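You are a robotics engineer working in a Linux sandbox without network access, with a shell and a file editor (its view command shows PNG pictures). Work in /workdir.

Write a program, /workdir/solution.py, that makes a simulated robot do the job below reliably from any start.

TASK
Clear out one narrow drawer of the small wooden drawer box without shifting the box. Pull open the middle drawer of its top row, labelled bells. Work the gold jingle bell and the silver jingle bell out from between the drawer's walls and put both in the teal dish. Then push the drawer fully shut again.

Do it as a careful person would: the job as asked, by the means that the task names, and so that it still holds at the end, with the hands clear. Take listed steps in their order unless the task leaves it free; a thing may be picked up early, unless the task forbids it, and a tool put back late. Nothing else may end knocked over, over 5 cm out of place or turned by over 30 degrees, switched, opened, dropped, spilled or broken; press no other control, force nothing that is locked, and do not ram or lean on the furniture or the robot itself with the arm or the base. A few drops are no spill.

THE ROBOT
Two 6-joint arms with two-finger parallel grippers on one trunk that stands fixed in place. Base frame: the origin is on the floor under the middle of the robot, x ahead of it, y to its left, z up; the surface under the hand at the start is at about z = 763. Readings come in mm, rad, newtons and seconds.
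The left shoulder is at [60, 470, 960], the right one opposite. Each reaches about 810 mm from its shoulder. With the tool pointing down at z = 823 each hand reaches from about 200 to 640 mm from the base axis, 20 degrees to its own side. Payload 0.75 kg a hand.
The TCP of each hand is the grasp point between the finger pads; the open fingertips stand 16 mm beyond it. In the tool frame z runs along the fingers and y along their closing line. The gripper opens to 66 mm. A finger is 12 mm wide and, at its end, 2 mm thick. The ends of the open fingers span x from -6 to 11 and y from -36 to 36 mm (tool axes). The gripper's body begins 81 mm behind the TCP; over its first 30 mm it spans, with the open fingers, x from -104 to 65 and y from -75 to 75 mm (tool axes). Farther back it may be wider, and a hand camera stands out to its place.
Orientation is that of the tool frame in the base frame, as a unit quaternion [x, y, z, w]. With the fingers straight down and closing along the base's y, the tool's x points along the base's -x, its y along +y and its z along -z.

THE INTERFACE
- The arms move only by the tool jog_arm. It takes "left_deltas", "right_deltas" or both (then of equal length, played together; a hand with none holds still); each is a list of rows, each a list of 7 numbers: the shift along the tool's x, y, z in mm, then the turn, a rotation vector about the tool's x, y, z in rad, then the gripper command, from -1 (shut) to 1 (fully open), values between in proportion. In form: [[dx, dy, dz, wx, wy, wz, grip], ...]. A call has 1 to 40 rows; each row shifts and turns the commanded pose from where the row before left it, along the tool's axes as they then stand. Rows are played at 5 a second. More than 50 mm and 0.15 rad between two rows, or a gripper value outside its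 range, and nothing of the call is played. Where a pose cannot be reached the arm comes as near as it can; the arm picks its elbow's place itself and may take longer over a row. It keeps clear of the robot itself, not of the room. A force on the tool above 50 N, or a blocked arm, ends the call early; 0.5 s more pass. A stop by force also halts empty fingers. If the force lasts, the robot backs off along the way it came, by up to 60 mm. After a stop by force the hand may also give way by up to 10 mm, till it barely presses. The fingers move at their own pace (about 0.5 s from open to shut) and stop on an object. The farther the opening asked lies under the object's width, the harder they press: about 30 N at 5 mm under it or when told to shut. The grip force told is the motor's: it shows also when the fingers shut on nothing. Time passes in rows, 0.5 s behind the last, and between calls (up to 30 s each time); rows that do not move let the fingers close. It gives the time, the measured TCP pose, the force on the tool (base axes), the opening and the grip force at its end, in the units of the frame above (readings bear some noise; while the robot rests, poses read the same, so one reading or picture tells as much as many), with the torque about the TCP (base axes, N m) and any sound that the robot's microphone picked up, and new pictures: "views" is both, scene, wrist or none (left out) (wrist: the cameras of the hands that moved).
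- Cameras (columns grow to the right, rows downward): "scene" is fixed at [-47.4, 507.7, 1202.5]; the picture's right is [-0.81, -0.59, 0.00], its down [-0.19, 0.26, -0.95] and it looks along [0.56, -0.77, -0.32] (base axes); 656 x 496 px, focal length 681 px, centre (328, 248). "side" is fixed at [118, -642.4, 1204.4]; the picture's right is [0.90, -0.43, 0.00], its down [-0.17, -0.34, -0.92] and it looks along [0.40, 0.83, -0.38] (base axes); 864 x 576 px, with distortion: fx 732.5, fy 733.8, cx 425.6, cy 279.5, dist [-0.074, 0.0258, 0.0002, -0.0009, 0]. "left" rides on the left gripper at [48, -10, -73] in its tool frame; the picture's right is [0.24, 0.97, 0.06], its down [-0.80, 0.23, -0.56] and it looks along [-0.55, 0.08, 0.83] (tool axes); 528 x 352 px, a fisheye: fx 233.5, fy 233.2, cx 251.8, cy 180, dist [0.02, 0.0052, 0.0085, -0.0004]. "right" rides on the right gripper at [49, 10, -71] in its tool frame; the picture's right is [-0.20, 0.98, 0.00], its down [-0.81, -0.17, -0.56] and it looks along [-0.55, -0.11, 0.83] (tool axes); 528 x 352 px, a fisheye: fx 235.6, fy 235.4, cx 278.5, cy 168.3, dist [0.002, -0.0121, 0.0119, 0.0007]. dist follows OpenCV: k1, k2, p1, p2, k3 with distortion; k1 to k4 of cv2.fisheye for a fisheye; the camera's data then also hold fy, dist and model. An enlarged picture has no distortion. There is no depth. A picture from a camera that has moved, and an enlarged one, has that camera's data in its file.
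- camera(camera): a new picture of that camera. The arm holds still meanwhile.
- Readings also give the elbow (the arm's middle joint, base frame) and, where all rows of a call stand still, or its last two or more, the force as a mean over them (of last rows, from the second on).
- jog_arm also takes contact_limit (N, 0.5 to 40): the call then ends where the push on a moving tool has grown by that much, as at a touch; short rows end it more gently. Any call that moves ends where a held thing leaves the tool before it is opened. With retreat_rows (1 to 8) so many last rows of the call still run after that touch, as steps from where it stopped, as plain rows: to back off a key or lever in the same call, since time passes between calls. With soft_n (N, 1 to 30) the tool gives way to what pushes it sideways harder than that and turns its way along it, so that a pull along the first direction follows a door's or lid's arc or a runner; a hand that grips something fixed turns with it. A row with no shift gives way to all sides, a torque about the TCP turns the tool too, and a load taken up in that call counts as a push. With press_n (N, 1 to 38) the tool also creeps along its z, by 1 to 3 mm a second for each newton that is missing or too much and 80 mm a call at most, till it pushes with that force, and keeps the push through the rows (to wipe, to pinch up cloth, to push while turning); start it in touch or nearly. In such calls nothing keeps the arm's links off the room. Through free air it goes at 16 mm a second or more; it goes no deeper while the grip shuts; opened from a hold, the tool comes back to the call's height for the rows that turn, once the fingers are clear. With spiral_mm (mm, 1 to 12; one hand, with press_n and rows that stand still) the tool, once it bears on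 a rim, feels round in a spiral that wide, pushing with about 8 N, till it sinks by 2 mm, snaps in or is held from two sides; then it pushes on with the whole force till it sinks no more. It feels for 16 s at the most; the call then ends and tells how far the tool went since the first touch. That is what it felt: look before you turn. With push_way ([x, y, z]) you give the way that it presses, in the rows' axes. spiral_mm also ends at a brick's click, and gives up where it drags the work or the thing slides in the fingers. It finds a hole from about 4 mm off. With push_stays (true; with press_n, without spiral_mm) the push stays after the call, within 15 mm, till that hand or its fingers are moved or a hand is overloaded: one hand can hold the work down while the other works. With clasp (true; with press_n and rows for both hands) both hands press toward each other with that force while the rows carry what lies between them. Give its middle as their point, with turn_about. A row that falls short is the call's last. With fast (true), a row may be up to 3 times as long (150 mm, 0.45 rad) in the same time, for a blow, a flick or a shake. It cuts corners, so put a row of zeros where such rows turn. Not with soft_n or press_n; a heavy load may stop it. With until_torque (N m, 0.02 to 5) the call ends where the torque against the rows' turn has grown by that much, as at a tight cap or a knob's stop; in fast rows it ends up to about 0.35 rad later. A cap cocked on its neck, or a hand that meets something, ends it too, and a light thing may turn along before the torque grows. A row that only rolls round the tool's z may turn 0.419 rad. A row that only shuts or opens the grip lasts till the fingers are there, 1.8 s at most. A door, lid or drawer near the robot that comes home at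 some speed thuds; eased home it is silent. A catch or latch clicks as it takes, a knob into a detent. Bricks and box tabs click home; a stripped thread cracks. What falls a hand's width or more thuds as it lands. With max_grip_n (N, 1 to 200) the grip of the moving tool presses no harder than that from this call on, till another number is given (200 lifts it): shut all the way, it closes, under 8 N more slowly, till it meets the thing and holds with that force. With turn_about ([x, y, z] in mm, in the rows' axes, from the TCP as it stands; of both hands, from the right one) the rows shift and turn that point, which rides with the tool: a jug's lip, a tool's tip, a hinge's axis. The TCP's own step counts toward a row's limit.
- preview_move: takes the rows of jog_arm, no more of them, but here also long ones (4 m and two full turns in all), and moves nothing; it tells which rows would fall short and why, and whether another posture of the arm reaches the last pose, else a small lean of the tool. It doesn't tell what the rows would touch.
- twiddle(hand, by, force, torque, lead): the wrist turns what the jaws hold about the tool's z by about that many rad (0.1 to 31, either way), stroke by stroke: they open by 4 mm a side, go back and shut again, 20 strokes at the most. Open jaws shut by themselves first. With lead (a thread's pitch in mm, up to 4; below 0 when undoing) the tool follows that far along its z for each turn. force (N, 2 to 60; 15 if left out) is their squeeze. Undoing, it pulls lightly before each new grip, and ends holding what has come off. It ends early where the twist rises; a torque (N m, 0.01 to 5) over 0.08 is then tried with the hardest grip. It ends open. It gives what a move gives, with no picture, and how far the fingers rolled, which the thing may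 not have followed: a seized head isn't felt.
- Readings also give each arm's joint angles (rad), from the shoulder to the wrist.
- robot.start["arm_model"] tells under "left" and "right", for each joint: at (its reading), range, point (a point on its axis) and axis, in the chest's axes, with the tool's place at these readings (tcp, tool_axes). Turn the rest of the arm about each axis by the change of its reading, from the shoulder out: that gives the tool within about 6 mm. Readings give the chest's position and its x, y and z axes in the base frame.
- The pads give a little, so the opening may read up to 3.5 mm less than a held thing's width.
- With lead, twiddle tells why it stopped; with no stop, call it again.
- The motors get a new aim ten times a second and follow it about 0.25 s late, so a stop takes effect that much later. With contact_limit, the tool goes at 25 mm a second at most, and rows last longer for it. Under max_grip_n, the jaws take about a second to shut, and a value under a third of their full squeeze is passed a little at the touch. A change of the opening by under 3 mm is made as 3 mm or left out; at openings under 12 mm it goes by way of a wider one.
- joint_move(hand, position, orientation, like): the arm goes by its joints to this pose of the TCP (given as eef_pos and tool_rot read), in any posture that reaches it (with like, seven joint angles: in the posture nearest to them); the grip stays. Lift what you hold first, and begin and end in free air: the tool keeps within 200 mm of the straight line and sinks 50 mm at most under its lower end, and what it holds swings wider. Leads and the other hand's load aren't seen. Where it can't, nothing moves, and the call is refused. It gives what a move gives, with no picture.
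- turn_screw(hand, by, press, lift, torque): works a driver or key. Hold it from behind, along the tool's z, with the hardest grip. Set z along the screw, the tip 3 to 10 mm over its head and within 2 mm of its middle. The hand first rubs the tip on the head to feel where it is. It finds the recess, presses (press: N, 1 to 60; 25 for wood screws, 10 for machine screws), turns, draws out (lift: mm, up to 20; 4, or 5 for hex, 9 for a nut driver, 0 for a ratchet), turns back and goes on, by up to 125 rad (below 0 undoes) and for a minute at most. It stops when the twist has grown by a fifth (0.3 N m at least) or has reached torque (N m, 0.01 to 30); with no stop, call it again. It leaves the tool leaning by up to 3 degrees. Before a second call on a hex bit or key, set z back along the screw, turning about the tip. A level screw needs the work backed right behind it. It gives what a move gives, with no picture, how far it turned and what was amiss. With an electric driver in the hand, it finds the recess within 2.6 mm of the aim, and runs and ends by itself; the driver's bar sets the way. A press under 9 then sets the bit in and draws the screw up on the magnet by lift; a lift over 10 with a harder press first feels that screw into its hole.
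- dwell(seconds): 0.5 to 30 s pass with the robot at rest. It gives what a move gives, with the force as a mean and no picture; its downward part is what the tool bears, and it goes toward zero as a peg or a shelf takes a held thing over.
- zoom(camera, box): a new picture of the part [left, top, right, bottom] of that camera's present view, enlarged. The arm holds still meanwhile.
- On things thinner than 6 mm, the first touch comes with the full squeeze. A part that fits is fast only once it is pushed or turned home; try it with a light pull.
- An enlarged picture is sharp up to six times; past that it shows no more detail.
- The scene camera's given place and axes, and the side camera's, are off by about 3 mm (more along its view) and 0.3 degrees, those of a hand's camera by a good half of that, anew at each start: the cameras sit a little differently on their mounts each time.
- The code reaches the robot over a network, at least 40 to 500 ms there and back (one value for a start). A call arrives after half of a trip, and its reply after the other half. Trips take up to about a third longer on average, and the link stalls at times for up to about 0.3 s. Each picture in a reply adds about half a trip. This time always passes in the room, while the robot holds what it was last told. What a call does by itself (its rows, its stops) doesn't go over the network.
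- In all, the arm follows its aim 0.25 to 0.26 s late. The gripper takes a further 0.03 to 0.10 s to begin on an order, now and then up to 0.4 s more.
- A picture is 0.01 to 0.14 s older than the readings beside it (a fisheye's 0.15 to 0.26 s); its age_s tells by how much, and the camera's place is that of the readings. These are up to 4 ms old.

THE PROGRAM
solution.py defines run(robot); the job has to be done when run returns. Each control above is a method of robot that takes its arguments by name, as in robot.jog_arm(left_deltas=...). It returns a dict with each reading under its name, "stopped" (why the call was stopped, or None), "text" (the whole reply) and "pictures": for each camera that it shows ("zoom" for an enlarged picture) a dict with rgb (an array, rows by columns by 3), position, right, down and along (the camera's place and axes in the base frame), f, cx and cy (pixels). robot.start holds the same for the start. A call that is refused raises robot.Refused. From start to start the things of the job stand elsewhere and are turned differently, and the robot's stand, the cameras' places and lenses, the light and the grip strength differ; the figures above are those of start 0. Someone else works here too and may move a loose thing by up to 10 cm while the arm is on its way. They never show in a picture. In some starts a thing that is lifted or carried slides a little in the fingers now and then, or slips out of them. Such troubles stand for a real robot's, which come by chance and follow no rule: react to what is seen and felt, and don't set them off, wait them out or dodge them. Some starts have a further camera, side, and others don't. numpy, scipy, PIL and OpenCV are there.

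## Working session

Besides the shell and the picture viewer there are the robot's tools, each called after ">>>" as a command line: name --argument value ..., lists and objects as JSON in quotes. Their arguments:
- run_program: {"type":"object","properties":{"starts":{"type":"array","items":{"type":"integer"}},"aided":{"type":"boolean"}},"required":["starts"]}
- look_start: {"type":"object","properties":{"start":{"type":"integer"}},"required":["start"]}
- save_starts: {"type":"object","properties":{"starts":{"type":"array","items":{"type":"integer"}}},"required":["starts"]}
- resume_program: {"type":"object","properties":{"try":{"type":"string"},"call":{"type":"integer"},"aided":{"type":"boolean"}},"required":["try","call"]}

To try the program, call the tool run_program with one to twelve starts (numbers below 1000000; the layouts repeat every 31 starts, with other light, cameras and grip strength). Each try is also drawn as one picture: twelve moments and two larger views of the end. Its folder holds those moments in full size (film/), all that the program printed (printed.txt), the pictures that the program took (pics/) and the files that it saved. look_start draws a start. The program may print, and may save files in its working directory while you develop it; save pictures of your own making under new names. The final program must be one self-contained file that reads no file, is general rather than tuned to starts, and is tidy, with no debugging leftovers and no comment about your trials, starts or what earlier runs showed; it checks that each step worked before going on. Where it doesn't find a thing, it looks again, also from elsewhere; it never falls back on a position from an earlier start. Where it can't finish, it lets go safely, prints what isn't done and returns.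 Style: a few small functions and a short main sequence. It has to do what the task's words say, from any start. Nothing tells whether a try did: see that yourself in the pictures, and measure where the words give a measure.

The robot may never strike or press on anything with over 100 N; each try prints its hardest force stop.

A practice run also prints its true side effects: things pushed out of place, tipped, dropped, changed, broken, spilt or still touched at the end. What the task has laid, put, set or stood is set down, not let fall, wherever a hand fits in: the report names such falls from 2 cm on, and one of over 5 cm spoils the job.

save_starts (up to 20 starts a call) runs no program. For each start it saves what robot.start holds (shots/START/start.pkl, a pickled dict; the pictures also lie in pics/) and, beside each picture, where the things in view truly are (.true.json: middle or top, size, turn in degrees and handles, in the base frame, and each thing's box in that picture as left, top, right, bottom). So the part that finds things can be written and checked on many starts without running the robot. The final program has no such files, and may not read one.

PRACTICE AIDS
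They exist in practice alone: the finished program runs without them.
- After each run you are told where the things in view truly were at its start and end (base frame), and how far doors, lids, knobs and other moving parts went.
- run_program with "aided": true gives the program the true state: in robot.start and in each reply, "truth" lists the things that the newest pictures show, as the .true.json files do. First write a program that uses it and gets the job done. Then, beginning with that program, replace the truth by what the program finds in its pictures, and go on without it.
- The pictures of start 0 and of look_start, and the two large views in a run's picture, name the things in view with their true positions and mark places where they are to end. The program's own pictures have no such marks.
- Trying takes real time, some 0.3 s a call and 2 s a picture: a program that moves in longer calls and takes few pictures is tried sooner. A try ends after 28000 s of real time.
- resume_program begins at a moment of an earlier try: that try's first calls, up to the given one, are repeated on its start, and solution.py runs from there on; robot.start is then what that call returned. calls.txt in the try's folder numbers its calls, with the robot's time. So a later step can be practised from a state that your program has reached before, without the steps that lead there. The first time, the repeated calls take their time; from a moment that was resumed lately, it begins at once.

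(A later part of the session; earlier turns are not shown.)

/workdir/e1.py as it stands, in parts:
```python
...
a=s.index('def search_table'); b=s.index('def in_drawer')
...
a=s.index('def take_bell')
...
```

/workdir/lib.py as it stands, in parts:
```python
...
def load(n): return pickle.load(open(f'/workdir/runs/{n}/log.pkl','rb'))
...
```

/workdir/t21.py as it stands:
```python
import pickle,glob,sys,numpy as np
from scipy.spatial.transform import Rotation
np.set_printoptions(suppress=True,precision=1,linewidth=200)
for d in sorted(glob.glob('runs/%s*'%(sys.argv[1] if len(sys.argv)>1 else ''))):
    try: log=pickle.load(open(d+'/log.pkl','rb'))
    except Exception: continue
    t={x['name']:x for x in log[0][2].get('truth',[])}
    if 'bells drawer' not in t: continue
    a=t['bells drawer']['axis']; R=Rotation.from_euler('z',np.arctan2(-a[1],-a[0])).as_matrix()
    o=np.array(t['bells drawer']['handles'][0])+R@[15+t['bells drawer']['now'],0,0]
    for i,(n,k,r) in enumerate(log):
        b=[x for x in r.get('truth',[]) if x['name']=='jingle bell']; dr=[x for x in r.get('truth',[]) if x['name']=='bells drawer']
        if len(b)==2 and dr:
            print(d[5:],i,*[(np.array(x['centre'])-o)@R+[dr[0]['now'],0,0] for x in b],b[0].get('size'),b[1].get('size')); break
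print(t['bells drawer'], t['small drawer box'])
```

```bash
cd /workdir && for d in runs/022*; do echo == $d; grep -E '^##|STOP|Trace|Error|grip|bells near' $d/out.txt | sed -E 's/ +/ /g; s/array//g' | cut -c1-170; done
```

```text
== runs/022_start1012
 grip 0 15.0 33.1
 grip 36 36.0 0.1
 bells near [-27.1 0. -7. ] [-44.75, 23.88, -7.0, 9.25, 1.42] [-30.37, -13.5, -7.0, 9.5, 1.0] [20.25, 35.38, -7.0, 7.88, 0.33] [20.88, 50.62, -7.0, 7.38, 0.39]
 grip 0 16.7 32.3
## took True [-44.7 23.9 -7. 9.2] -0.5779337526851086
 grip 30 29.8 0.2
## dropped drawer 63.20791611910678 [(([ 9.2, -26.8, -4. ]), 74)]
 bells near [28.4 0. -7. ] [-30.71, -14.0, -7.0, 9.38, 1.31] [-11.96, 61.75, -7.0, 9.12, 0.5] [-11.59, 31.88, -7.0, 9.88, 0.29] [-9.21, -63.75, -7.0, 8.0, 0.59] [1.04, 34
 grip 0 0.0 26.2
 grip 24.0 20.4 0.1
## took False [ 9.2 -26.8 -7. 9.2] -17.22128180195391
 grip 0 16.3 33.0
## took True [-30.4 -13.5 -7. 9.5] -2.2371678939636244
 grip 30 30.3 0.1
## dropped drawer 48.80279608405711 [(([-21.1, -1.6, -4. ]), 0)]
 bells near [-10. 0. -7.] [-62.47, 26.12, -7.0, 8.12, 0.29] [-62.09, -34.12, -7.0, 9.0, 0.33] [-19.59, -0.75, -7.0, 9.38, 1.14] [16.03, -14.25, -7.0, 8.25, 0.43] [16.03, 
 grip 0 16.8 32.8
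## took True [-21.1 -1.6 -7. 9.2] -0.49283931490682553
 grip 30 29.8 0.1
## dropped dish 48.55700284194946 [(([ -79.2, -128.8, -71. ]), 0)]
 bells near [ -99. -148. -73.5] [-83.52, -153.28, -73.5, 7.0, 0.32] [-75.52, -130.65, -73.5, 9.5, 1.18] [-73.27, -166.78, -73.5, 10.25, 0.38] [-58.14, -126.4, -73.5, 7.38
 grip 0 16.7 33.3
## took True [ -79.2 -128.8 -73.5 9.2] -0.43380185721233844
 grip 30 29.8 0.0
## dropped table 51.445552084844024 [(([ 16.7, -34.3, -4. ]), 74), (([-112.9, 32.9, -77. ]), 115)]
 bells near [ 0.2 0. -7. ] [-61.57, 26.38, -7.0, 7.75, 0.35] [-61.2, -33.0, -7.0, 9.38, 0.37] [-16.7, 57.12, -7.0, 7.62, 0.5] [-11.7, -30.5, -7.0, 7.88, 0.28] [11.93, -31
## skip a bell lies where the fingers do not fit
== runs/022_start2029
 grip 0 15.1 24.5
 grip 36 36.4 0.0
 bells near [-28.9 0. -7. ] [-47.48, 15.38, -7.0, 8.0, 1.35] [-33.35, -9.62, -7.0, 7.75, 0.93] [22.27, -33.25, -7.0, 7.62, 0.38]
 grip 0 14.4 23.8
## took True [-47.5 15.4 -7. 8. ] -0.8465453183190874
 grip 30 29.9 0.2
## dropped drawer 53.63764967825415 [(([-83., -33., -7.]), 115)]
 bells near [-61.3 0. -7. ] [-108.39, -1.12, -7.0, 7.0, 0.54] [-79.39, -31.88, -7.0, 7.38, 1.15] [-33.39, -9.5, -7.0, 7.88, 0.98] [-22.52, 52.62, -7.0, 8.88, 0.27]
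## skip a bell lies where the fingers do not fit
 grip 0 14.0 24.0
## took True [-33.4 -9.6 -7. 7.8] -1.4089890293632195
 grip 30 30.2 0.0
## dropped drawer 41.429336890840666 [(([-48., 7., -7.]), 115)]
 bells near [-69.1 0. -7. ] [-132.24, -62.5, -7.0, 7.0, 0.52] [-107.99, -1.0, -7.0, 7.0, 0.54] [-77.86, -31.88, -7.0, 7.38, 0.95] [-48.11, 6.5, -7.0, 7.0, 0.8] [-43.11, 6
 grip 0 13.7 23.7
## took True [-48. 7. -7. 8.] -0.699831902782637
 grip 30 30.2 0.0
## dropped table 52.39068023468359 [(([-209., -12., -76.]), 0)]
 bells near [-208.2 -25.9 -78. ] [-272.73, -90.07, -78.0, 7.0, 0.32] [-206.73, -8.82, -78.0, 8.0, 1.04]
 grip 0 14.4 24.2
## took True [-209. -12. -78. 8.] -2.6287533167062435e-05
 grip 30 30.2 0.1
## dropped dish 44.31118094224598 [(([ -98., -130., -72.]), 0)]
 bells near [-119.7 -140.8 -73.5] [-98.61, -163.66, -73.5, 9.0, 0.31] [-95.98, -128.66, -73.5, 8.0, 1.07] [-92.48, -147.04, -73.5, 7.25, 0.29]
 grip 0 14.4 23.6
## took True [ -98. -130. -73.5 8. ] -0.07706106174818492
 grip 30 30.2 0.1
## dropped drawer 49.672919352021644 [(([-82., -33., -7.]), 115), (([-71., 7., -7.]), 115)]
 bells near [-83.5 0. -7. ] [-146.29, -63.38, -7.0, 7.5, 0.41] [-108.91, -1.12, -7.0, 7.0, 0.57] [-97.79, -9.75, -7.0, 7.62, 0.38] [-77.66, -32.12, -7.0, 7.25, 0.78] [-70
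 grip 0 13.0 23.8
STOP stopped in row 5 (left hand): the held thing left the tool; the commanded pose is now the 
## took False [-82. -33. -7. 8.] -15.718390921095235
== runs/022_start2033
 grip 0 15.0 33.1
 grip 36 36.0 0.0
 bells near [-28.2 0. -7. ] [-49.45, -10.25, -7.0, 8.5, 1.39] [-29.58, -29.12, -7.0, 8.75, 1.18] [-2.08, 52.88, -7.0, 7.38, 0.45] [-0.58, 66.0, -7.0, 7.5, 0.41] [21.67, -
 grip 0 15.3 33.2
## took True [-49.5 -10.2 -7. 8.5] -0.9223386205006188
 grip 30 30.0 0.1
## dropped drawer 47.31234894030305 [(([-14., 5., -7.]), 115)]
 bells near [-11.1 0. -7. ] [-74.72, -51.38, -7.0, 7.25, 0.48] [-29.97, -29.0, -7.0, 8.75, 1.17] [-13.85, -28.88, -7.0, 8.0, 0.28] [-9.85, 5.88, -7.0, 7.62, 1.1] [14.15, 
 grip 0 0.0 26.1
 grip 22.5 22.8 0.0
## took False [-14. 5. -7. 8.5] -1.3412500518473844
 grip 0 15.0 33.0
## took True [-29.6 -29.1 -7. 8.8] -2.875677153387966
 grip 30 30.0 0.0
## dropped drawer 73.95730377934083 [(([-27.9, 11.1, -7. ]), 115), (([-76.9, 11.6, -5. ]), 74)]
 bells near [-35.5 0. -7. ] [-98.35, -52.5, -7.0, 7.75, 0.49] [-98.22, 0.0, -7.0, 7.62, 0.29] [-82.1, -48.12, -7.0, 8.25, 0.41] [-77.6, 12.38, -7.0, 8.0, 0.72] [-24.1, 14
 grip 0 2.1 32.9
 grip 22.5 21.9 0.0
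## took False [-27.9 11.1 -7. 8.5] -2.288775404941365
== runs/022_start2037
 grip 0 15.0 33.0
 grip 36 35.9 0.1
 bells near [-27.6 0. -7. ] [-88.57, -55.5, -7.0, 7.38, 0.5] [-64.7, 10.62, -7.0, 7.75, 1.28] [-36.45, -12.38, -7.0, 7.88, 1.01] [11.8, -28.38, -7.0, 10.12, 0.3] [20.18, 
 grip 0 13.8 31.9
## took True [-64.7 10.6 -7. 7.8] -2.4381631783173345
 grip 30 29.9 0.1
## dropped drawer 40.49297887000923 [(([-58. , 1.1, -6. ]), 74)]
 bells near [-73. 0. -7.] [-107.2, -0.38, -7.0, 7.25, 0.5] [-70.95, -29.0, -7.0, 9.5, 0.29] [-56.95, 1.5, -7.0, 7.5, 0.95] [-35.83, -11.88, -7.0, 8.0, 0.99]
 grip 0 13.8 32.5
## took True [-58. 1.1 -7. 7.8] -0.42711610152973817
 grip 30 29.9 0.0
## dropped dish 45.87272560845736 [(([-107.3, -135.9, -74. ]), 115)]
 bells near [-130. -148. -73.5] [-104.64, -132.5, -73.5, 7.0, 1.15] [-99.27, -153.13, -73.5, 8.0, 0.29] [-95.77, -168.88, -73.5, 9.62, 0.32] [-69.14, -102.38, -73.5, 9.0,
 grip 0 13.8 32.2
## took True [-107.3 -135.9 -73.5 7.8] -0.05955380150543531
 grip 30 29.7 0.1
## dropped table 40.73639505900169 [(([-177.7, -16.3, -77. ]), 74)]
 bells near [-177.1 -10.6 -78. ] [-177.99, -14.18, -78.0, 7.5, 0.92]
 grip 0 14.0 31.9
## took True [-177.7 -16.3 -78. 7.8] -0.25770670669500534
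 grip 30 29.9 0.0
## dropped dish 43.142682739727 [(([-114.4, -129. , -72. ]), 0)]
 bells near [-126.8 -134.1 -73.5] [-116.15, -112.12, -73.5, 8.0, 0.28] [-113.53, -127.87, -73.5, 7.75, 1.55] [-108.4, -169.24, -73.5, 8.62, 0.33] [-97.53, -152.49, -73.5,
 grip 0 14.3 32.0
## took True [-114.4 -129. -73.5 7.8] -0.7116174133051408
 grip 30 30.1 0.1
## dropped dish 43.2985736398696 [(([-111.7, -116. , -74. ]), 115)]
 bells near [ -89. -115.1 -73.5] [-109.01, -116.51, -73.5, 7.25, 1.18] [-59.26, -127.51, -73.5, 7.25, 0.4] [-21.13, -168.01, -73.5, 7.75, 0.34]
 grip 0 14.0 32.4
## took True [-36.4 -12.4 -7. 7.9] -1.6132496846383817
 grip 30 29.7 0.0
## dropped drawer 54.77581553342982 [(([-48.2, 8.3, -7. ]), 115)]
 bells near [-41.2 0. -7. ] [-95.9, 8.0, -7.0, 8.25, 0.31] [-83.28, 32.38, -7.0, 7.12, 0.38] [-82.78, -8.62, -7.0, 7.62, 0.3] [-44.53, 7.88, -7.0, 7.25, 0.64] [-14.28, -5
 grip 0 14.0 31.9
## took True [-48.2 8.3 -7. 7.8] -1.1052322699268293
 grip 30 30.1 0.0
## dropped drawer 53.867092252975816 [(([-34.2, 10.6, -7. ]), 115)]
 bells near [-36. 0. -7.] [-98.26, -8.62, -7.0, 7.0, 0.3] [-98.76, 5.75, -7.0, 9.12, 0.29] [-31.39, 10.25, -7.0, 7.25, 0.61] [11.24, -29.0, -7.0, 9.12, 0.3] [22.11, -48.8
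 grip 0 14.0 31.7
## took True [-34.2 10.6 -7. 7.8] -1.6839018068933602
 grip 30 29.9 0.0
## dropped dish 51.62632201173489 [(([-112.8, -112. , -74. ]), 115), (([ -81.1, -143.4, -74. ]), 115)]
 bells near [-130.6 -87.4 -73.5] [-109.74, -112.42, -73.5, 7.0, 1.21] [-80.11, -141.79, -73.5, 8.62, 0.91] [-72.61, -128.04, -73.5, 7.25, 0.48] [-70.24, -107.92, -73.5, 9
 grip 0 13.8 31.5
## took True [-112.8 -112. -73.5 7.8] -3.469634681781681
 grip 30 29.7 0.0
## dropped table 52.843807870173116 [(([-291.8, 37.5, -78. ]), 115)]
 bells near [-299.4 26.7 -78. ]
STOP ["right hand out of reach, approached as far as the arm can: row 9 (row 9: the arm would meet the robot's body; short by 9.0 mm and 0.0 rad)"]
STOP ["right hand out of reach, approached as far as the arm can: row 8 (row 8: the arm would meet the robot's body; short by 3.0 mm and 0.0 rad)"]
## took False [-291.8 37.5 -78. 7.8] -2.849765080061512e-05
```

```bash
cd /workdir && for r in 022_start2033 022_start1012; do echo == $r; grep -E '^##|STOP|grip|TRUTH' runs/$r/out.txt | sed -E 's/ +/ /g; s/array//g; s/sort \[[^]]*\] [0-9]+ //; s/TRUTH //' | awk '{k=$0; sub(/#[0-9]+/,"",k); if(k!=p)print; p=k}' | cut -c1-150 | head -42; done
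```

```text
== 022_start2033
 #31 bell [59. -0.7 0. ] 0.0 smal [ 69. 0.2 -21. ] 0
 #36 bell [59. -0.7 0. ] 0.0 smal [ 68. 0.2 -21. ] 0
 grip 0 15.0 33.1
 #42 bell [59. -0.7 0. ] -0.0 smal [ 68. -0.8 -21. ] 0
 #43 bell [51. -0.7 0. ] 7.9 smal [ 68. -0.8 -21. ] 0
 #44 bell [30. -0.4 0. ] 28.7 smal [ 68. -0.8 -21. ] 0
 #45 bell [-16. -1. 0.] 75.1 smal [ 68. -0.8 -21. ] 0
 #46 bell [-25. -0.9 0. ] 83.4 smal [ 68. -0.8 -21. ] 0
 #47 bell [-35. -0.8 0. ] 94.0 smal [ 68. -0.8 -21. ] 0
 grip 36 36.0 0.0
 #51 bell [-36. -0.8 0. ] 94.2 smal [ 68. -0.8 -21. ] 0
 #71 bell [-36. -0.8 0. ] 94.2 jing [-51.1 -11.6 -5. ] 0 jing [-31.3 -29.8 -5. ] 0 smal [ 68. -0.8 -21. ] 0
 grip 0 15.3 33.2
 #78 bell [-36. -0.8 0. ] 95.0 jing [-51.1 -12.6 -5. ] 2 jing [-32.3 -29.8 -5. ] 0 smal [ 68. -0.8 -21. ] 0
 #80 bell [-36. -0.8 0. ] 95.0 jing [-53. -1.6 66. ] 2 jing [-32.3 -29.8 -5. ] 0 smal [ 68. -0.8 -21. ] 0
## took True [-49.5 -10.2 -7. 8.5] -0.9223386205006188
 grip 30 30.0 0.1
## dropped drawer 47.31234894030305 [(([-14., 5., -7.]), 115)]
 #92 bell [-36. -0.8 0. ] 95.0 jing [-14. 5. -7.] 115 jing [-32.3 -29.8 -5. ] 0 smal [ 68. -0.8 -21. ] 0
 grip 0 0.0 26.1
 grip 22.5 22.8 0.0
 #103 bell [-33. -3.8 0. ] 92.1 jing [-41. -2.7 -7. ] 115 jing [-28.3 -32.9 -5. ] 0 smal [ 69. -2.8 -21. ] 0
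## took False [-14. 5. -7. 8.5] -1.3412500518473844
 grip 0 15.0 33.0
 #112 bell [-33. -3.8 0. ] 91.9 jing [-40. -2.7 -7. ] 115 jing [-31.3 -32.8 -5. ] 1 smal [ 69. -2.8 -21. ] 0
 #114 bell [-33. -3.8 0. ] 91.9 jing [-40. -2.7 -7. ] 115 jing [-44.1 -14.7 68. ] 1 smal [ 69. -2.8 -21. ] 0
## took True [-29.6 -29.1 -7. 8.8] -2.875677153387966
 grip 30 30.0 0.0
## dropped drawer 73.95730377934083 [(([-27.9, 11.1, -7. ]), 115), (([-76.9, 11.6, -5. ]), 74)]
 #126 bell [-33. -3.8 0. ] 91.9 jing [-27.9 11.1 -7. ] 115 jing [-76.9 11.6 -5. ] 74 smal [ 69. -2.8 -21. ] 0
 grip 0 2.1 32.9
 grip 22.5 21.9 0.0
 #135 bell [-29.1 -5.9 0. ] 88.1 jing [-13.9 6. -7. ] 115 jing [-73.9 11.6 -5. ] 74 smal [ 69. -3.8 -21. ] 0
 #137 bell [-29.1 -5.9 0. ] 88.2 jing [-13.9 6. -7. ] 115 jing [-73.9 11.6 -5. ] 74 smal [ 69. -3.8 -21. ] 0
## took False [-27.9 11.1 -7. 8.5] -2.288775404941365
== 022_start1012
 #39 bell [58.2 -0.1 0. ] 0.0 smal [ 68.1 -0.8 -21. ] 0
 grip 0 15.0 33.1
 #49 bell [58.2 -0.1 0. ] -0.0 smal [ 68.1 -0.8 -21. ] 0
 #50 bell [54.1 -0.8 0. ] 4.4 smal [ 68.1 -0.8 -21. ] 0
 #51 bell [46.1 -0.3 0. ] 12.5 smal [ 68.1 -0.8 -21. ] 0
 #52 bell [27.1 0.1 0. ] 30.8 smal [ 68.1 -0.8 -21. ] 0
 #54 bell [19.1 -0.4 0. ] 39.5 smal [ 68.1 -0.8 -21. ] 0
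 #55 bell [-2. 0.1 0. ] 60.7 smal [ 68.1 -0.8 -21. ] 0
 #56 bell [-26. -0.2 0. ] 84.2 smal [ 68.1 -0.8 -21. ] 0
 #57 bell [-35. 0.4 0. ] 93.0 smal [ 68.1 -0.8 -21. ] 0
 grip 36 36.0 0.1
 #61 bell [-35. 0.4 0. ] 93.1 smal [ 68.1 -0.8 -21. ] 0
 #81 bell [-35. 0.4 0. ] 93.1 jing [-45.5 22.2 -4. ] 0 jing [-32.1 -14.8 -4. ] 0 smal [ 68.1 -0.8 -21. ] 0
 grip 0 16.7 32.3
 #87 bell [-35. 0.4 0. ] 93.1 jing [-45.5 22.2 -4. ] 0 jing [-32.1 -14.8 -4. ] 0 smal [ 68.1 -0.8 -21. ] 0
 #89 bell [-35. 0.4 0. ] 93.1 jing [-46.9 16.3 67. ] 1 jing [-32.1 -14.8 -4. ] 0 smal [ 68.1 -0.8 -21. ] 0
## took True [-44.7 23.9 -7. 9.2] -0.5779337526851086
 grip 30 29.8 0.2
## dropped drawer 63.20791611910678 [(([ 9.2, -26.8, -4. ]), 74)]
 #101 bell [-35. 0.4 0. ] 93.1 jing [ 9.2 -26.8 -4. ] 74 jing [-32.1 -14.8 -4. ] 0 smal [ 68.1 -0.8 -21. ] 0
 grip 0 0.0 26.2
 grip 24.0 20.4 0.1
 #121 bell [-16.9 -12.9 0. ] 81.2 jing [ 29.5 -37.2 -4. ] 74 jing [-21.4 -19.6 -4. ] 0 smal [ 73.4 -11.2 -21. ] 0
 #123 bell [-29.6 -8. 0. ] 89.0 jing [ 16.7 -34.3 -4. ] 74 jing [-33.1 -14.8 -4. ] 0 smal [ 69.6 -8.9 -21. ] 0
## took False [ 9.2 -26.8 -7. 9.2] -17.22128180195391
 grip 0 16.3 33.0
 #129 bell [-29.6 -8. 0. ] 89.0 jing [ 16.7 -34.3 -4. ] 74 jing [-31.1 -14.9 -4. ] 2 smal [ 69.6 -8.9 -21. ] 0
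 #131 bell [-29.6 -8. 0. ] 89.0 jing [ 16.7 -34.3 -4. ] 74 jing [-48.1 -14.7 68. ] 3 smal [ 69.6 -8.9 -21. ] 0
## took True [-30.4 -13.5 -7. 9.5] -2.2371678939636244
 grip 30 30.3 0.1
## dropped drawer 48.80279608405711 [(([-21.1, -1.6, -4. ]), 0)]
 #143 bell [-29.6 -8. 0. ] 89.0 jing [ 16.7 -34.3 -4. ] 74 jing [-21.1 -1.6 -4. ] 0 smal [ 69.6 -8.9 -21. ] 0
 grip 0 16.8 32.8
 #149 bell [-29.6 -8. 0. ] 89.0 jing [ 16.7 -34.3 -4. ] 74 jing [-20.2 -2.6 -4. ] 0 smal [ 69.6 -8.9 -21. ] 0
 #151 bell [-29.6 -8. 0. ] 89.0 jing [ 16.7 -34.3 -4. ] 74 jing [-25. -0.3 68. ] 0 smal [ 69.6 -8.9 -21. ] 0
## took True [-21.1 -1.6 -7. 9.2] -0.49283931490682553
 grip 30 29.8 0.1
## dropped dish 48.55700284194946 [(([ -79.2, -128.8, -71. ]), 0)]
 #164 bell [-29.6 -8. 0. ] 89.0 jing [ -79.2 -128.8 -71. ] 0 smal [ 69.6 -8.9 -21. ] 0
 grip 0 16.7 33.3
 #172 bell [-29.6 -8. 0. ] 89.0 jing [ 16.7 -34.3 -4. ] 74 jing [ -82. -126.6 -71. ] 0 smal [ 69.6 -8.9 -21. ] 0
 #174 bell [-29.6 -8. 0. ] 89.0 jing [ 16.7 -34.3 -4. ] 74 jing [-101.1 -141.3 67. ] 0 smal [ 69.6 -8.9 -21. ] 0
```

```bash
cd /workdir && awk '/## dropped/{c++} c==1' runs/022_start2033/out.txt | sed -E 's/ +/ /g' | cut -c1-170 | head -24; ls runs/022_start2033/pics | head -50 | tr '\n' ' '
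```

```text
## dropped drawer 47.31234894030305 [(array([-14., 5., -7.]), 115)]
 move l [-49.8 24.8 81.7] err [-1.6 1.4 -1.1] F [-16.9 15.7 -4.1] gap 66.0 t 194.8 # 87
 sight 31 False chi 1 jump [0. 0. 0.] box [529.2 66.5 857.1] zeros [ 1.4 -1.6 -0.9 -37.5 -15.2 3.9] mount [ 0.2 -1.2 0.1]
 move l [-48.3 43.1 76.1] err [-1. 1.6 -2.1] F [ 17.1 -14.5 0.1] gap 66.0 t 198.6 # 90
 sight 26 False chi 1 jump [0. 0. 0.] box [529.2 66.5 857.1] zeros [ 1.4 -1.6 -0.9 -37.5 -15.2 3.9] mount [ 0.2 -1.2 0.1]
 bells near [-11.1 0. -7. ] [-74.72, -51.38, -7.0, 7.25, 0.48] [-29.97, -29.0, -7.0, 8.75, 1.17] [-13.85, -28.88, -7.0, 8.0, 0.28] [-9.85, 5.88, -7.0, 7.62, 1.1] [14.15, 
 TRUTH #92 bell [-36. -0.8 0. ] 95.0 jing [-14. 5. -7.] 115 sort [-113.4 -143. -72. ] 0 jing [-32.3 -29.8 -5. ] 0 smal [ 68. -0.8 -21. ] 0
 plan left [-14. 5. -7. 8.5] merit -1.3 [ 8.9 11.8 130.7 3.2 0. 11.2 0. 0. 0. ] room 5.0
 plan right [-14. 5. -7. 8.5] merit -7.4 [ 29.6 -24.9 -124. 1.6 0. 12.2 0. 0. 0. ] room -0.1
 plan left [-113. -141. -73.5 8.5] merit -1.3 [ 27.9 16.1 147.8 3.2 0. 11.2 8.5 -11.3 0.7] room 5.8
 plan right [-113. -141. -73.5 8.5] merit -0.6 [ 24.4 -21.3 -128. 1.6 0. 12.2 13.4 3.8 0.7] room 8.8
 move l [-38.2 0.6 74. ] err [-1.2 1.9 -2.3] F [-11.9 14.2 -2. ] gap 22.8 t 212.9 # 93
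 sight 43 False chi 54 jump [0. 0. 0.] box [529.2 66.5 857.1] zeros [ 1.4 -1.6 -0.9 -37.5 -15.2 3.9] mount [ 0.2 -1.2 0.1]
 move l [-26.8 2.8 30.1] err [-1.9 0.9 -2.4] F [ 1.3 -3. 5.6] gap 22.8 t 215.5 # 95
 move l [-22.8 3.6 14.6] err [-1.7 1.5 -6.2] F [ 6.2 -8.2 4.8] gap 22.8 t 217.2 # 96
 move l [-22.3 3.1 15.2] err [-1. 1.1 -2. ] F [-21. 22.4 -1.8] gap 22.8 t 218.7 # 97
 move l [-19.8 4.1 3. ] err [ 2.2 2.1 -0.5] F [ 17.3 -17.1 11.5] gap 22.2 t 220.6 # 98
 move l [-20.4 3.5 3.1] err [ 2.6 2.6 -0.6] F [ 18.2 -15.6 9.9] gap 22.2 t 222.1 # 99
 move l [-21.8 2.2 3.4] err [ 4.1 4. -0.9] F [ 3.7 -1. 5.7] gap 22.2 t 223.6 # 100
 move l [-23.2 0.8 3.8] err [ 2.3 4.5 -0.8] F [-15.4 19.1 0.2] gap 22.5 t 225.3 # 101
 grip 0 0.0 26.1
 grip 22.5 22.8 0.0
 TRUTH #103 bell [-33. -3.8 0. ] 92.1 jing [-41. -2.7 -7. ] 115 sort [-113.4 -143. -72. ] 0 jing [-28.3 -32.9 -5. ] 0 smal [ 69. -2.8 -21. ] 0
 move l [-24.8 3.2 22.3] err [-0.4 1.5 2.3] F [ 10.8 -10.6 -4. ] gap 23.1 t 231.0 # 104
000_left.json 000_left.png 000_right.json 000_right.png 000_scene.json 000_scene.png 000_side.json 000_side.png 004_left.json 004_left.png 006_left.json 006_left.png 009_left.json 009_left.png 011_left.json 011_left.png 014_left.json 014_left.png 016_left.json 016_left.png 019_left.json 019_left.png 023_right.json 023_right.png 026_right.json 026_right.png 028_right.json 028_right.png 031_right.json 031_right.png 033_right.json 033_right.png 036_right.json 036_right.png 040_left.json 040_left.png 051_left.json 051_left.png 077_right.json 077_right.png 081_left.json 081_left.png 085_right.json 085_right.png 089_left.json 089_left.png 090_zoom.json 090_zoom.png 092_left.json 092_left.png 
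```

```bash
cd /workdir
for d in runs/017* runs/018* runs/019*; do echo -n "${d#runs/} "; grep '## grasp' $d/out.txt | sed -E 's/ +/ /g; s/## grasp (.)[a-z]*/\1/; s/ -7\. / /; s/merit //' | tr '\n' ' '; echo; done; python t21.py | head -30
```

```text
017_start11 r [-53.8 24.2 8.5] -1.8 r [-31.8 -6. 8.5] -1.9 
017_start21 l [-44.1 16.5 9. ] -1.6 l [-33.1 -24.4 9.1] -2.1 
017_start29 l [-47.4 -27.5 9.1] -1.2 l [-46.3 18.5 9.2] -2.4 
017_start9 r [-35.8 -9.8 9.2] -1.4 r [-71.7 23.6 9.2] -6.3 
018_start1000 r [-44.9 -17.8 8. ] -0.2 r [-51.2 21.9 8. ] -0.4 
018_start1002 r [-52.8 22.1 9. ] -0.7 r [-33.8 -30.6 9. ] -2.6 
018_start1009 l [-60.7 14.4 8. ] -1.9 l [-22.6 -25.6 8.2] -4.0 
018_start1012 l [-47. 24. 9.2] -0.5 l [-32.6 -13.9 9.5] -1.9 
018_start1018 r [-32.9 -3.5 8. ] -2.3 r [-57.2 28.9 8. ] -5.2 
018_start1020 r [-48.7 -7.1 8. ] -0.7 r [-66.7 16.5 8. ] -2.4 
018_start993 l [-64.7 6.1 7.9] -0.6 l [-39.7 -10.6 7.8] -0.5 
018_start997 r [-59.1 21.4 8. ] -1.2 r [-30.8 -27.2 8. ] -2.2 
019_start2015 l [-63.8 6.6 9. ] -2.9 l [-24.4 -17.1 9. ] -3.6 
019_start2017 l [-37.2 -3.9 8.5] -0.5 r [-64.9 19.5 8.5] -3.8 
019_start2018 l [-43.5 -24. 9.1] -1.2 r [-39.6 -0.8 9.1] -1.2 r [-63.9 17.4 9. ] -3.3 
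019_start2021 r [-60.6 23.4 8.9] -1.9 r [-32.5 -25.8 8.9] -2.1 
019_start2022 l [-42.3 -15.4 8.8] -1.0 r [-60.4 16.1 8.8] -5.2 
019_start2028 r [-49.7 -14.6 8.2] -2.0 l [-64.1 28.6 8.2] -5.4 
019_start2029 r [-47.7 15.4 8. ] -0.8 r [-31.5 -9.6 7.8] -1.7 
019_start2030 l [-31.8 -3.9 8.8] -0.9 l [-72.6 -16.4 9. ] -3.2 
019_start2031 r [-44.7 25.2 9. ] -2.2 r [-18.4 -21.6 9.1] -5.9 
019_start2033 l [-30.4 -29.6 8.8] -2.9 l [-58.9 31.1 8.5] -5.7 l [ -8.6 91.2 -78. 7. ] -7.5 
019_start2034 l [-48.4 -24.9 9. ] -1.0 l [-18. -14.2 9. ] -2.7 
019_start2037 l [-39.4 -11.6 7.9] -0.6 l [-64.7 11.5 7.8] -1.9 
005_start2 35 [27.3 23.5 -5. ] [55.4 -1.8 -5. ] [17.0, 17.0, 18.0] [17.0, 17.0, 18.0]
007_start20 31 [47.6 21.9 -4. ] [ 61.  -15.1  -4. ] [19.0, 19.0, 19.0] [19.0, 19.0, 19.0]
007_start26 30 [36.1 28.3 -6. ] [60.8 -4.5 -6. ] [16.0, 16.0, 17.0] [16.0, 16.0, 17.0]
007_start5 32 [33.9 21.6 -5. ] [ 62.5 -27.5  -5. ] [16.0, 16.0, 17.0] [16.0, 16.0, 17.0]
009_start20 56 [47.2 22.2 -4. ] [ 61.7 -14.9  -4. ] [19.0, 19.0, 19.0] [19.0, 19.0, 19.0]
009_start8 60 [40.  24.5 -5. ] [ 46.1 -14.1  -5. ] [16.0, 16.0, 17.0] [16.0, 16.0, 17.0]
011_start2 58 [56.5 29.9 -5. ] [56.8 -4.2 -5. ] [17.0, 17.0, 18.0] [17.0, 17.0, 18.0]
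011_start26 67 [35.6 27.8 -6. ] [60.2 -5.  -6. ] [16.0, 16.0, 17.0] [16.0, 16.0, 17.0]
012_start2 66 [28.4 20.2 -5. ] [56.6 -4.1 -5. ] [17.0, 17.0, 18.0] [17.0, 17.0, 18.0]
012_start26 65 [35.9 29.9 -6. ] [60.5 -2.9 -6. ] [16.0, 16.0, 17.0] [16.0, 16.0, 17.0]
013_start11 61 [93.6 20.  -5. ] [61.4 -6.3 -5. ] [17.0, 17.0, 18.0] [17.0, 17.0, 18.0]
013_start12 65 [42.8 21.5 -6. ] [ 55.1 -21.   -6. ] [17.0, 17.0, 18.0] [17.0, 17.0, 18.0]
013_start17 62 [ 36.1 -17.3  -5. ] [ 64.3 -26.5  -5. ] [16.0, 16.0, 17.0] [16.0, 16.0, 17.0]
013_start21 56 [48.9 17.2 -4. ] [ 59.4 -23.3  -4. ] [18.0, 18.0, 19.0] [18.0, 18.0, 19.0]
013_start25 62 [22.4  8.  -6. ] [62.3 -8.8 -6. ] [16.0, 16.0, 17.0] [16.0, 16.0, 17.0]
013_start29 58 [46.  16.3 -4. ] [ 45. -29.  -4.] [18.0, 18.0, 19.0] [18.0, 18.0, 19.0]
013_start30 65 [37.6 27.6 -5. ] [ 44.  -15.9  -5. ] [18.0, 18.0, 19.0] [18.0, 18.0, 19.0]
013_start4 60 [38.6 28.8 -5. ] [61.8 -7.6 -5. ] [18.0, 18.0, 19.0] [18.0, 18.0, 19.0]
015_start9 71 [22.2 22.5 -4. ] [57.4 -9.7 -4. ] [18.0, 18.0, 19.0] [18.0, 18.0, 19.0]
016_start9 70 [21.3 23.6 -4. ] [57.4 -9.7 -4. ] [18.0, 18.0, 19.0] [18.0, 18.0, 19.0]
017_start11 65 [39.  24.2 -5. ] [61.2 -6.3 -5. ] [17.0, 17.0, 18.0] [17.0, 17.0, 18.0]
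017_start21 57 [49.9 17.2 -4. ] [ 60.4 -23.2  -4. ] [18.0, 18.0, 19.0] [18.0, 18.0, 19.0]
017_start29 60 [46.9 17.4 -4. ] [ 47.  -28.8  -4. ] [18.0, 18.0, 19.0] [18.0, 18.0, 19.0]
017_start9 64 [22.2 22.5 -4. ] [57.4 -9.7 -4. ] [18.0, 18.0, 19.0] [18.0, 18.0, 19.0]
022_start1012 68 [47.6 22.2 -4. ] [ 61.  -14.8  -4. ] [19.0, 19.0, 19.0] [19.0, 19.0, 19.0]
022_start2029 58 [45. 14. -5.] [ 59. -11.  -5.] [16.0, 16.0, 17.0] [16.0, 16.0, 17.0]
022_start2033 64 [ 43.1 -11.6  -5. ] [ 62.9 -29.8  -5. ] [17.0, 17.0, 18.0] [17.0, 17.0, 18.0]
022_start2037 63 [26.9 10.  -6. ] [ 55.4 -13.5  -6. ] [16.0, 16.0, 17.0] [16.0, 16.0, 17.0]
{'name': 'bells drawer', 'centre': [545.0, 24.0, 840.0], 'handles': [[471.0, 26.0, 840.0]], 'moves': 'slides', 'axis': [-1.0, 0.02, 0.0], 'now': 0.0, 'shut_open': [0.0, 95.0]} {'name': 'small drawer box', 'centre': [555.0, 24.0, 819.0], 'size': [284.0, 135.0, 128.0], 'yaw': -91.0, 'tilt': 0, 'foot_top_z': [755.0, 883.0]}
```

```bash
cd /workdir && awk '/## dropped/{c++} c==1' runs/022_start1012/out.txt | sed -E 's/ +/ /g' | cut -c1-150 | sed -n 6,32p; python - <<'E'
from lib import *
log=load('022_start1012')
ims=[]
for i,(n,k,o) in enumerate(log):
    if 95<i<108 and n in('zoom','camera'):
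        p=list(o['pictures'].values())[0]['rgb']; ims.append(cv2.resize(p,(528,352))); print(i,n,p.shape)
cv2.imwrite('v/a.png',np.vstack([np.hstack(ims[:2]),np.hstack(ims[2:4])])[...,::-1])
E
```

```text
 bells near [28.4 0. -7. ] [-30.71, -14.0, -7.0, 9.38, 1.31] [-11.96, 61.75, -7.0, 9.12, 0.5] [-11.59, 31.88, -7.0, 9.88, 0.29] [-9.21, -63.75, -7.0, 
 TRUTH #101 bell [-35. 0.4 0. ] 93.1 jing [ 9.2 -26.8 -4. ] 74 sort [ -87.1 -128.3 -71. ] 0 jing [-32.1 -14.8 -4. ] 0 smal [ 68.1 -0.8 -21. ] 0
 plan left [ 9.2 -26.8 -7. 9.2] merit -17.2 [ 31.2 28.2 141.8 1.8 0. 11.7 0. 0. 0. ] room -4.9
 plan right [ 9.2 -26.8 -7. 9.2] merit -21.8 [ 21. -40.7 -90. 0.1 0. 12.9 0. 0. 0. ] room -5.3
 plan left [ -83. -130. -73.5 9.2] merit -1.9 [13. 24.7 84.9 1.8 0. 11.7 13.9 0.7 1.8] room 6.3
 move l [-59.2 -8.3 71.7] err [-1.1 -1.1 -0.8] F [ 1.8 -1.7 5.6] gap 23.6 t 225.6 # 103
 sight 58 True chi 1 jump [ 0.2 -0.1 0. ] box [412.5 61.1 838.5] zeros [ 1.4 -2. -3. 60.2 46.8 -58.3] mount [ 1.1 -0.5 -0.3]
 move l [-17.3 -19.5 21.8] err [1.5 0.4 4.5] F [-8.5 15.2 8.2] gap 23.0 t 227.7 # 105
 move l [-17.7 -19.6 21.2] err [2.2 0.4 5.1] F [0. 3. 9.5] gap 23.0 t 228.7 # 106
 move l [-18.9 -19.8 19.8] err [3.3 0.6 6.5] F [ 0.2 1.9 10.9] gap 23.0 t 229.7 # 107
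 move l [-20.1 -20. 18.4] err [4.5 0.6 7.8] F [ 1.7 0.2 10.8] gap 23.0 t 230.7 # 108
 move l [-21.2 -20.1 17. ] err [5.5 0.8 9. ] F [ 3.2 -0.3 11.4] gap 23.0 t 231.6 # 109
 move l [ -7.1 -22.2 9.7] err [-0.3 -2.6 15.4] F [-15.5 19.7 17.6] gap 22.4 t 233.2 # 110
 move l [ -7. -21.6 9.1] err [-0.3 -3.4 15.8] F [-8.7 4. 19.6] gap 22.4 t 234.7 # 111
 move l [ -6.9 -20.2 7.7] err [-0.4 -4.8 17. ] F [-9.3 5. 19.1] gap 22.3 t 236.3 # 112
 move l [ -6.8 -18.8 6.3] err [-0.4 -6.1 17.8] F [-7. 1.5 18.3] gap 21.9 t 237.9 # 113
 move l [ -6.8 -17.4 4.9] err [-0.3 -7.1 18.4] F [-4.1 -0.7 16.5] gap 22.3 t 239.7 # 114
 move l [ 0.5 -24.2 0.7] err [-0.1 -2.1 8.8] F [-13.8 20.8 12.7] gap 22.1 t 242.0 # 115
 move l [ 0.5 -23.6 0.1] err [ 0.6 -0.2 5.5] F [-1. 3.5 9.3] gap 22.8 t 243.6 # 116
 move l [ 0.1 -23.9 -1.3] err [ 1.3 -0.1 6.5] F [-6.3 11.5 12.6] gap 22.3 t 245.0 # 117
 move l [ -0.5 -24. -2.7] err [ 2.4 -0.5 7.5] F [-3.6 6.5 11.7] gap 22.3 t 246.3 # 118
 move l [ -1.5 -23.8 -4.1] err [ 3.6 -1. 8.7] F [-0.2 0.6 12.2] gap 22.1 t 247.9 # 119
 grip 0 0.0 26.2
 grip 24.0 20.4 0.1
 TRUTH #121 bell [-16.9 -12.9 0. ] 81.2 jing [ 29.5 -37.2 -4. ] 74 sort [ -87.1 -128.3 -71. ] 0 jing [-21.4 -19.6 -4. ] 0 smal [ 73.4 -11.2 -21. ] 0
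 move l [-12.2 -20.8 15.8] err [-0.5 -0.3 -0.8] F [ 8.9 -13.8 -8.2] gap 24.0 t 252.4 # 122
 move l [-59.2 -8.3 71.7] err [-0.1 -1. -0.9] F [ 8.2 -15.1 -6.8] gap 24.0 t 254.8 # 123
97 camera (352, 528, 3)
98 zoom (528, 528, 3)
100 camera (352, 528, 3)
101 zoom (528, 528, 3)
104 camera (352, 528, 3)
```

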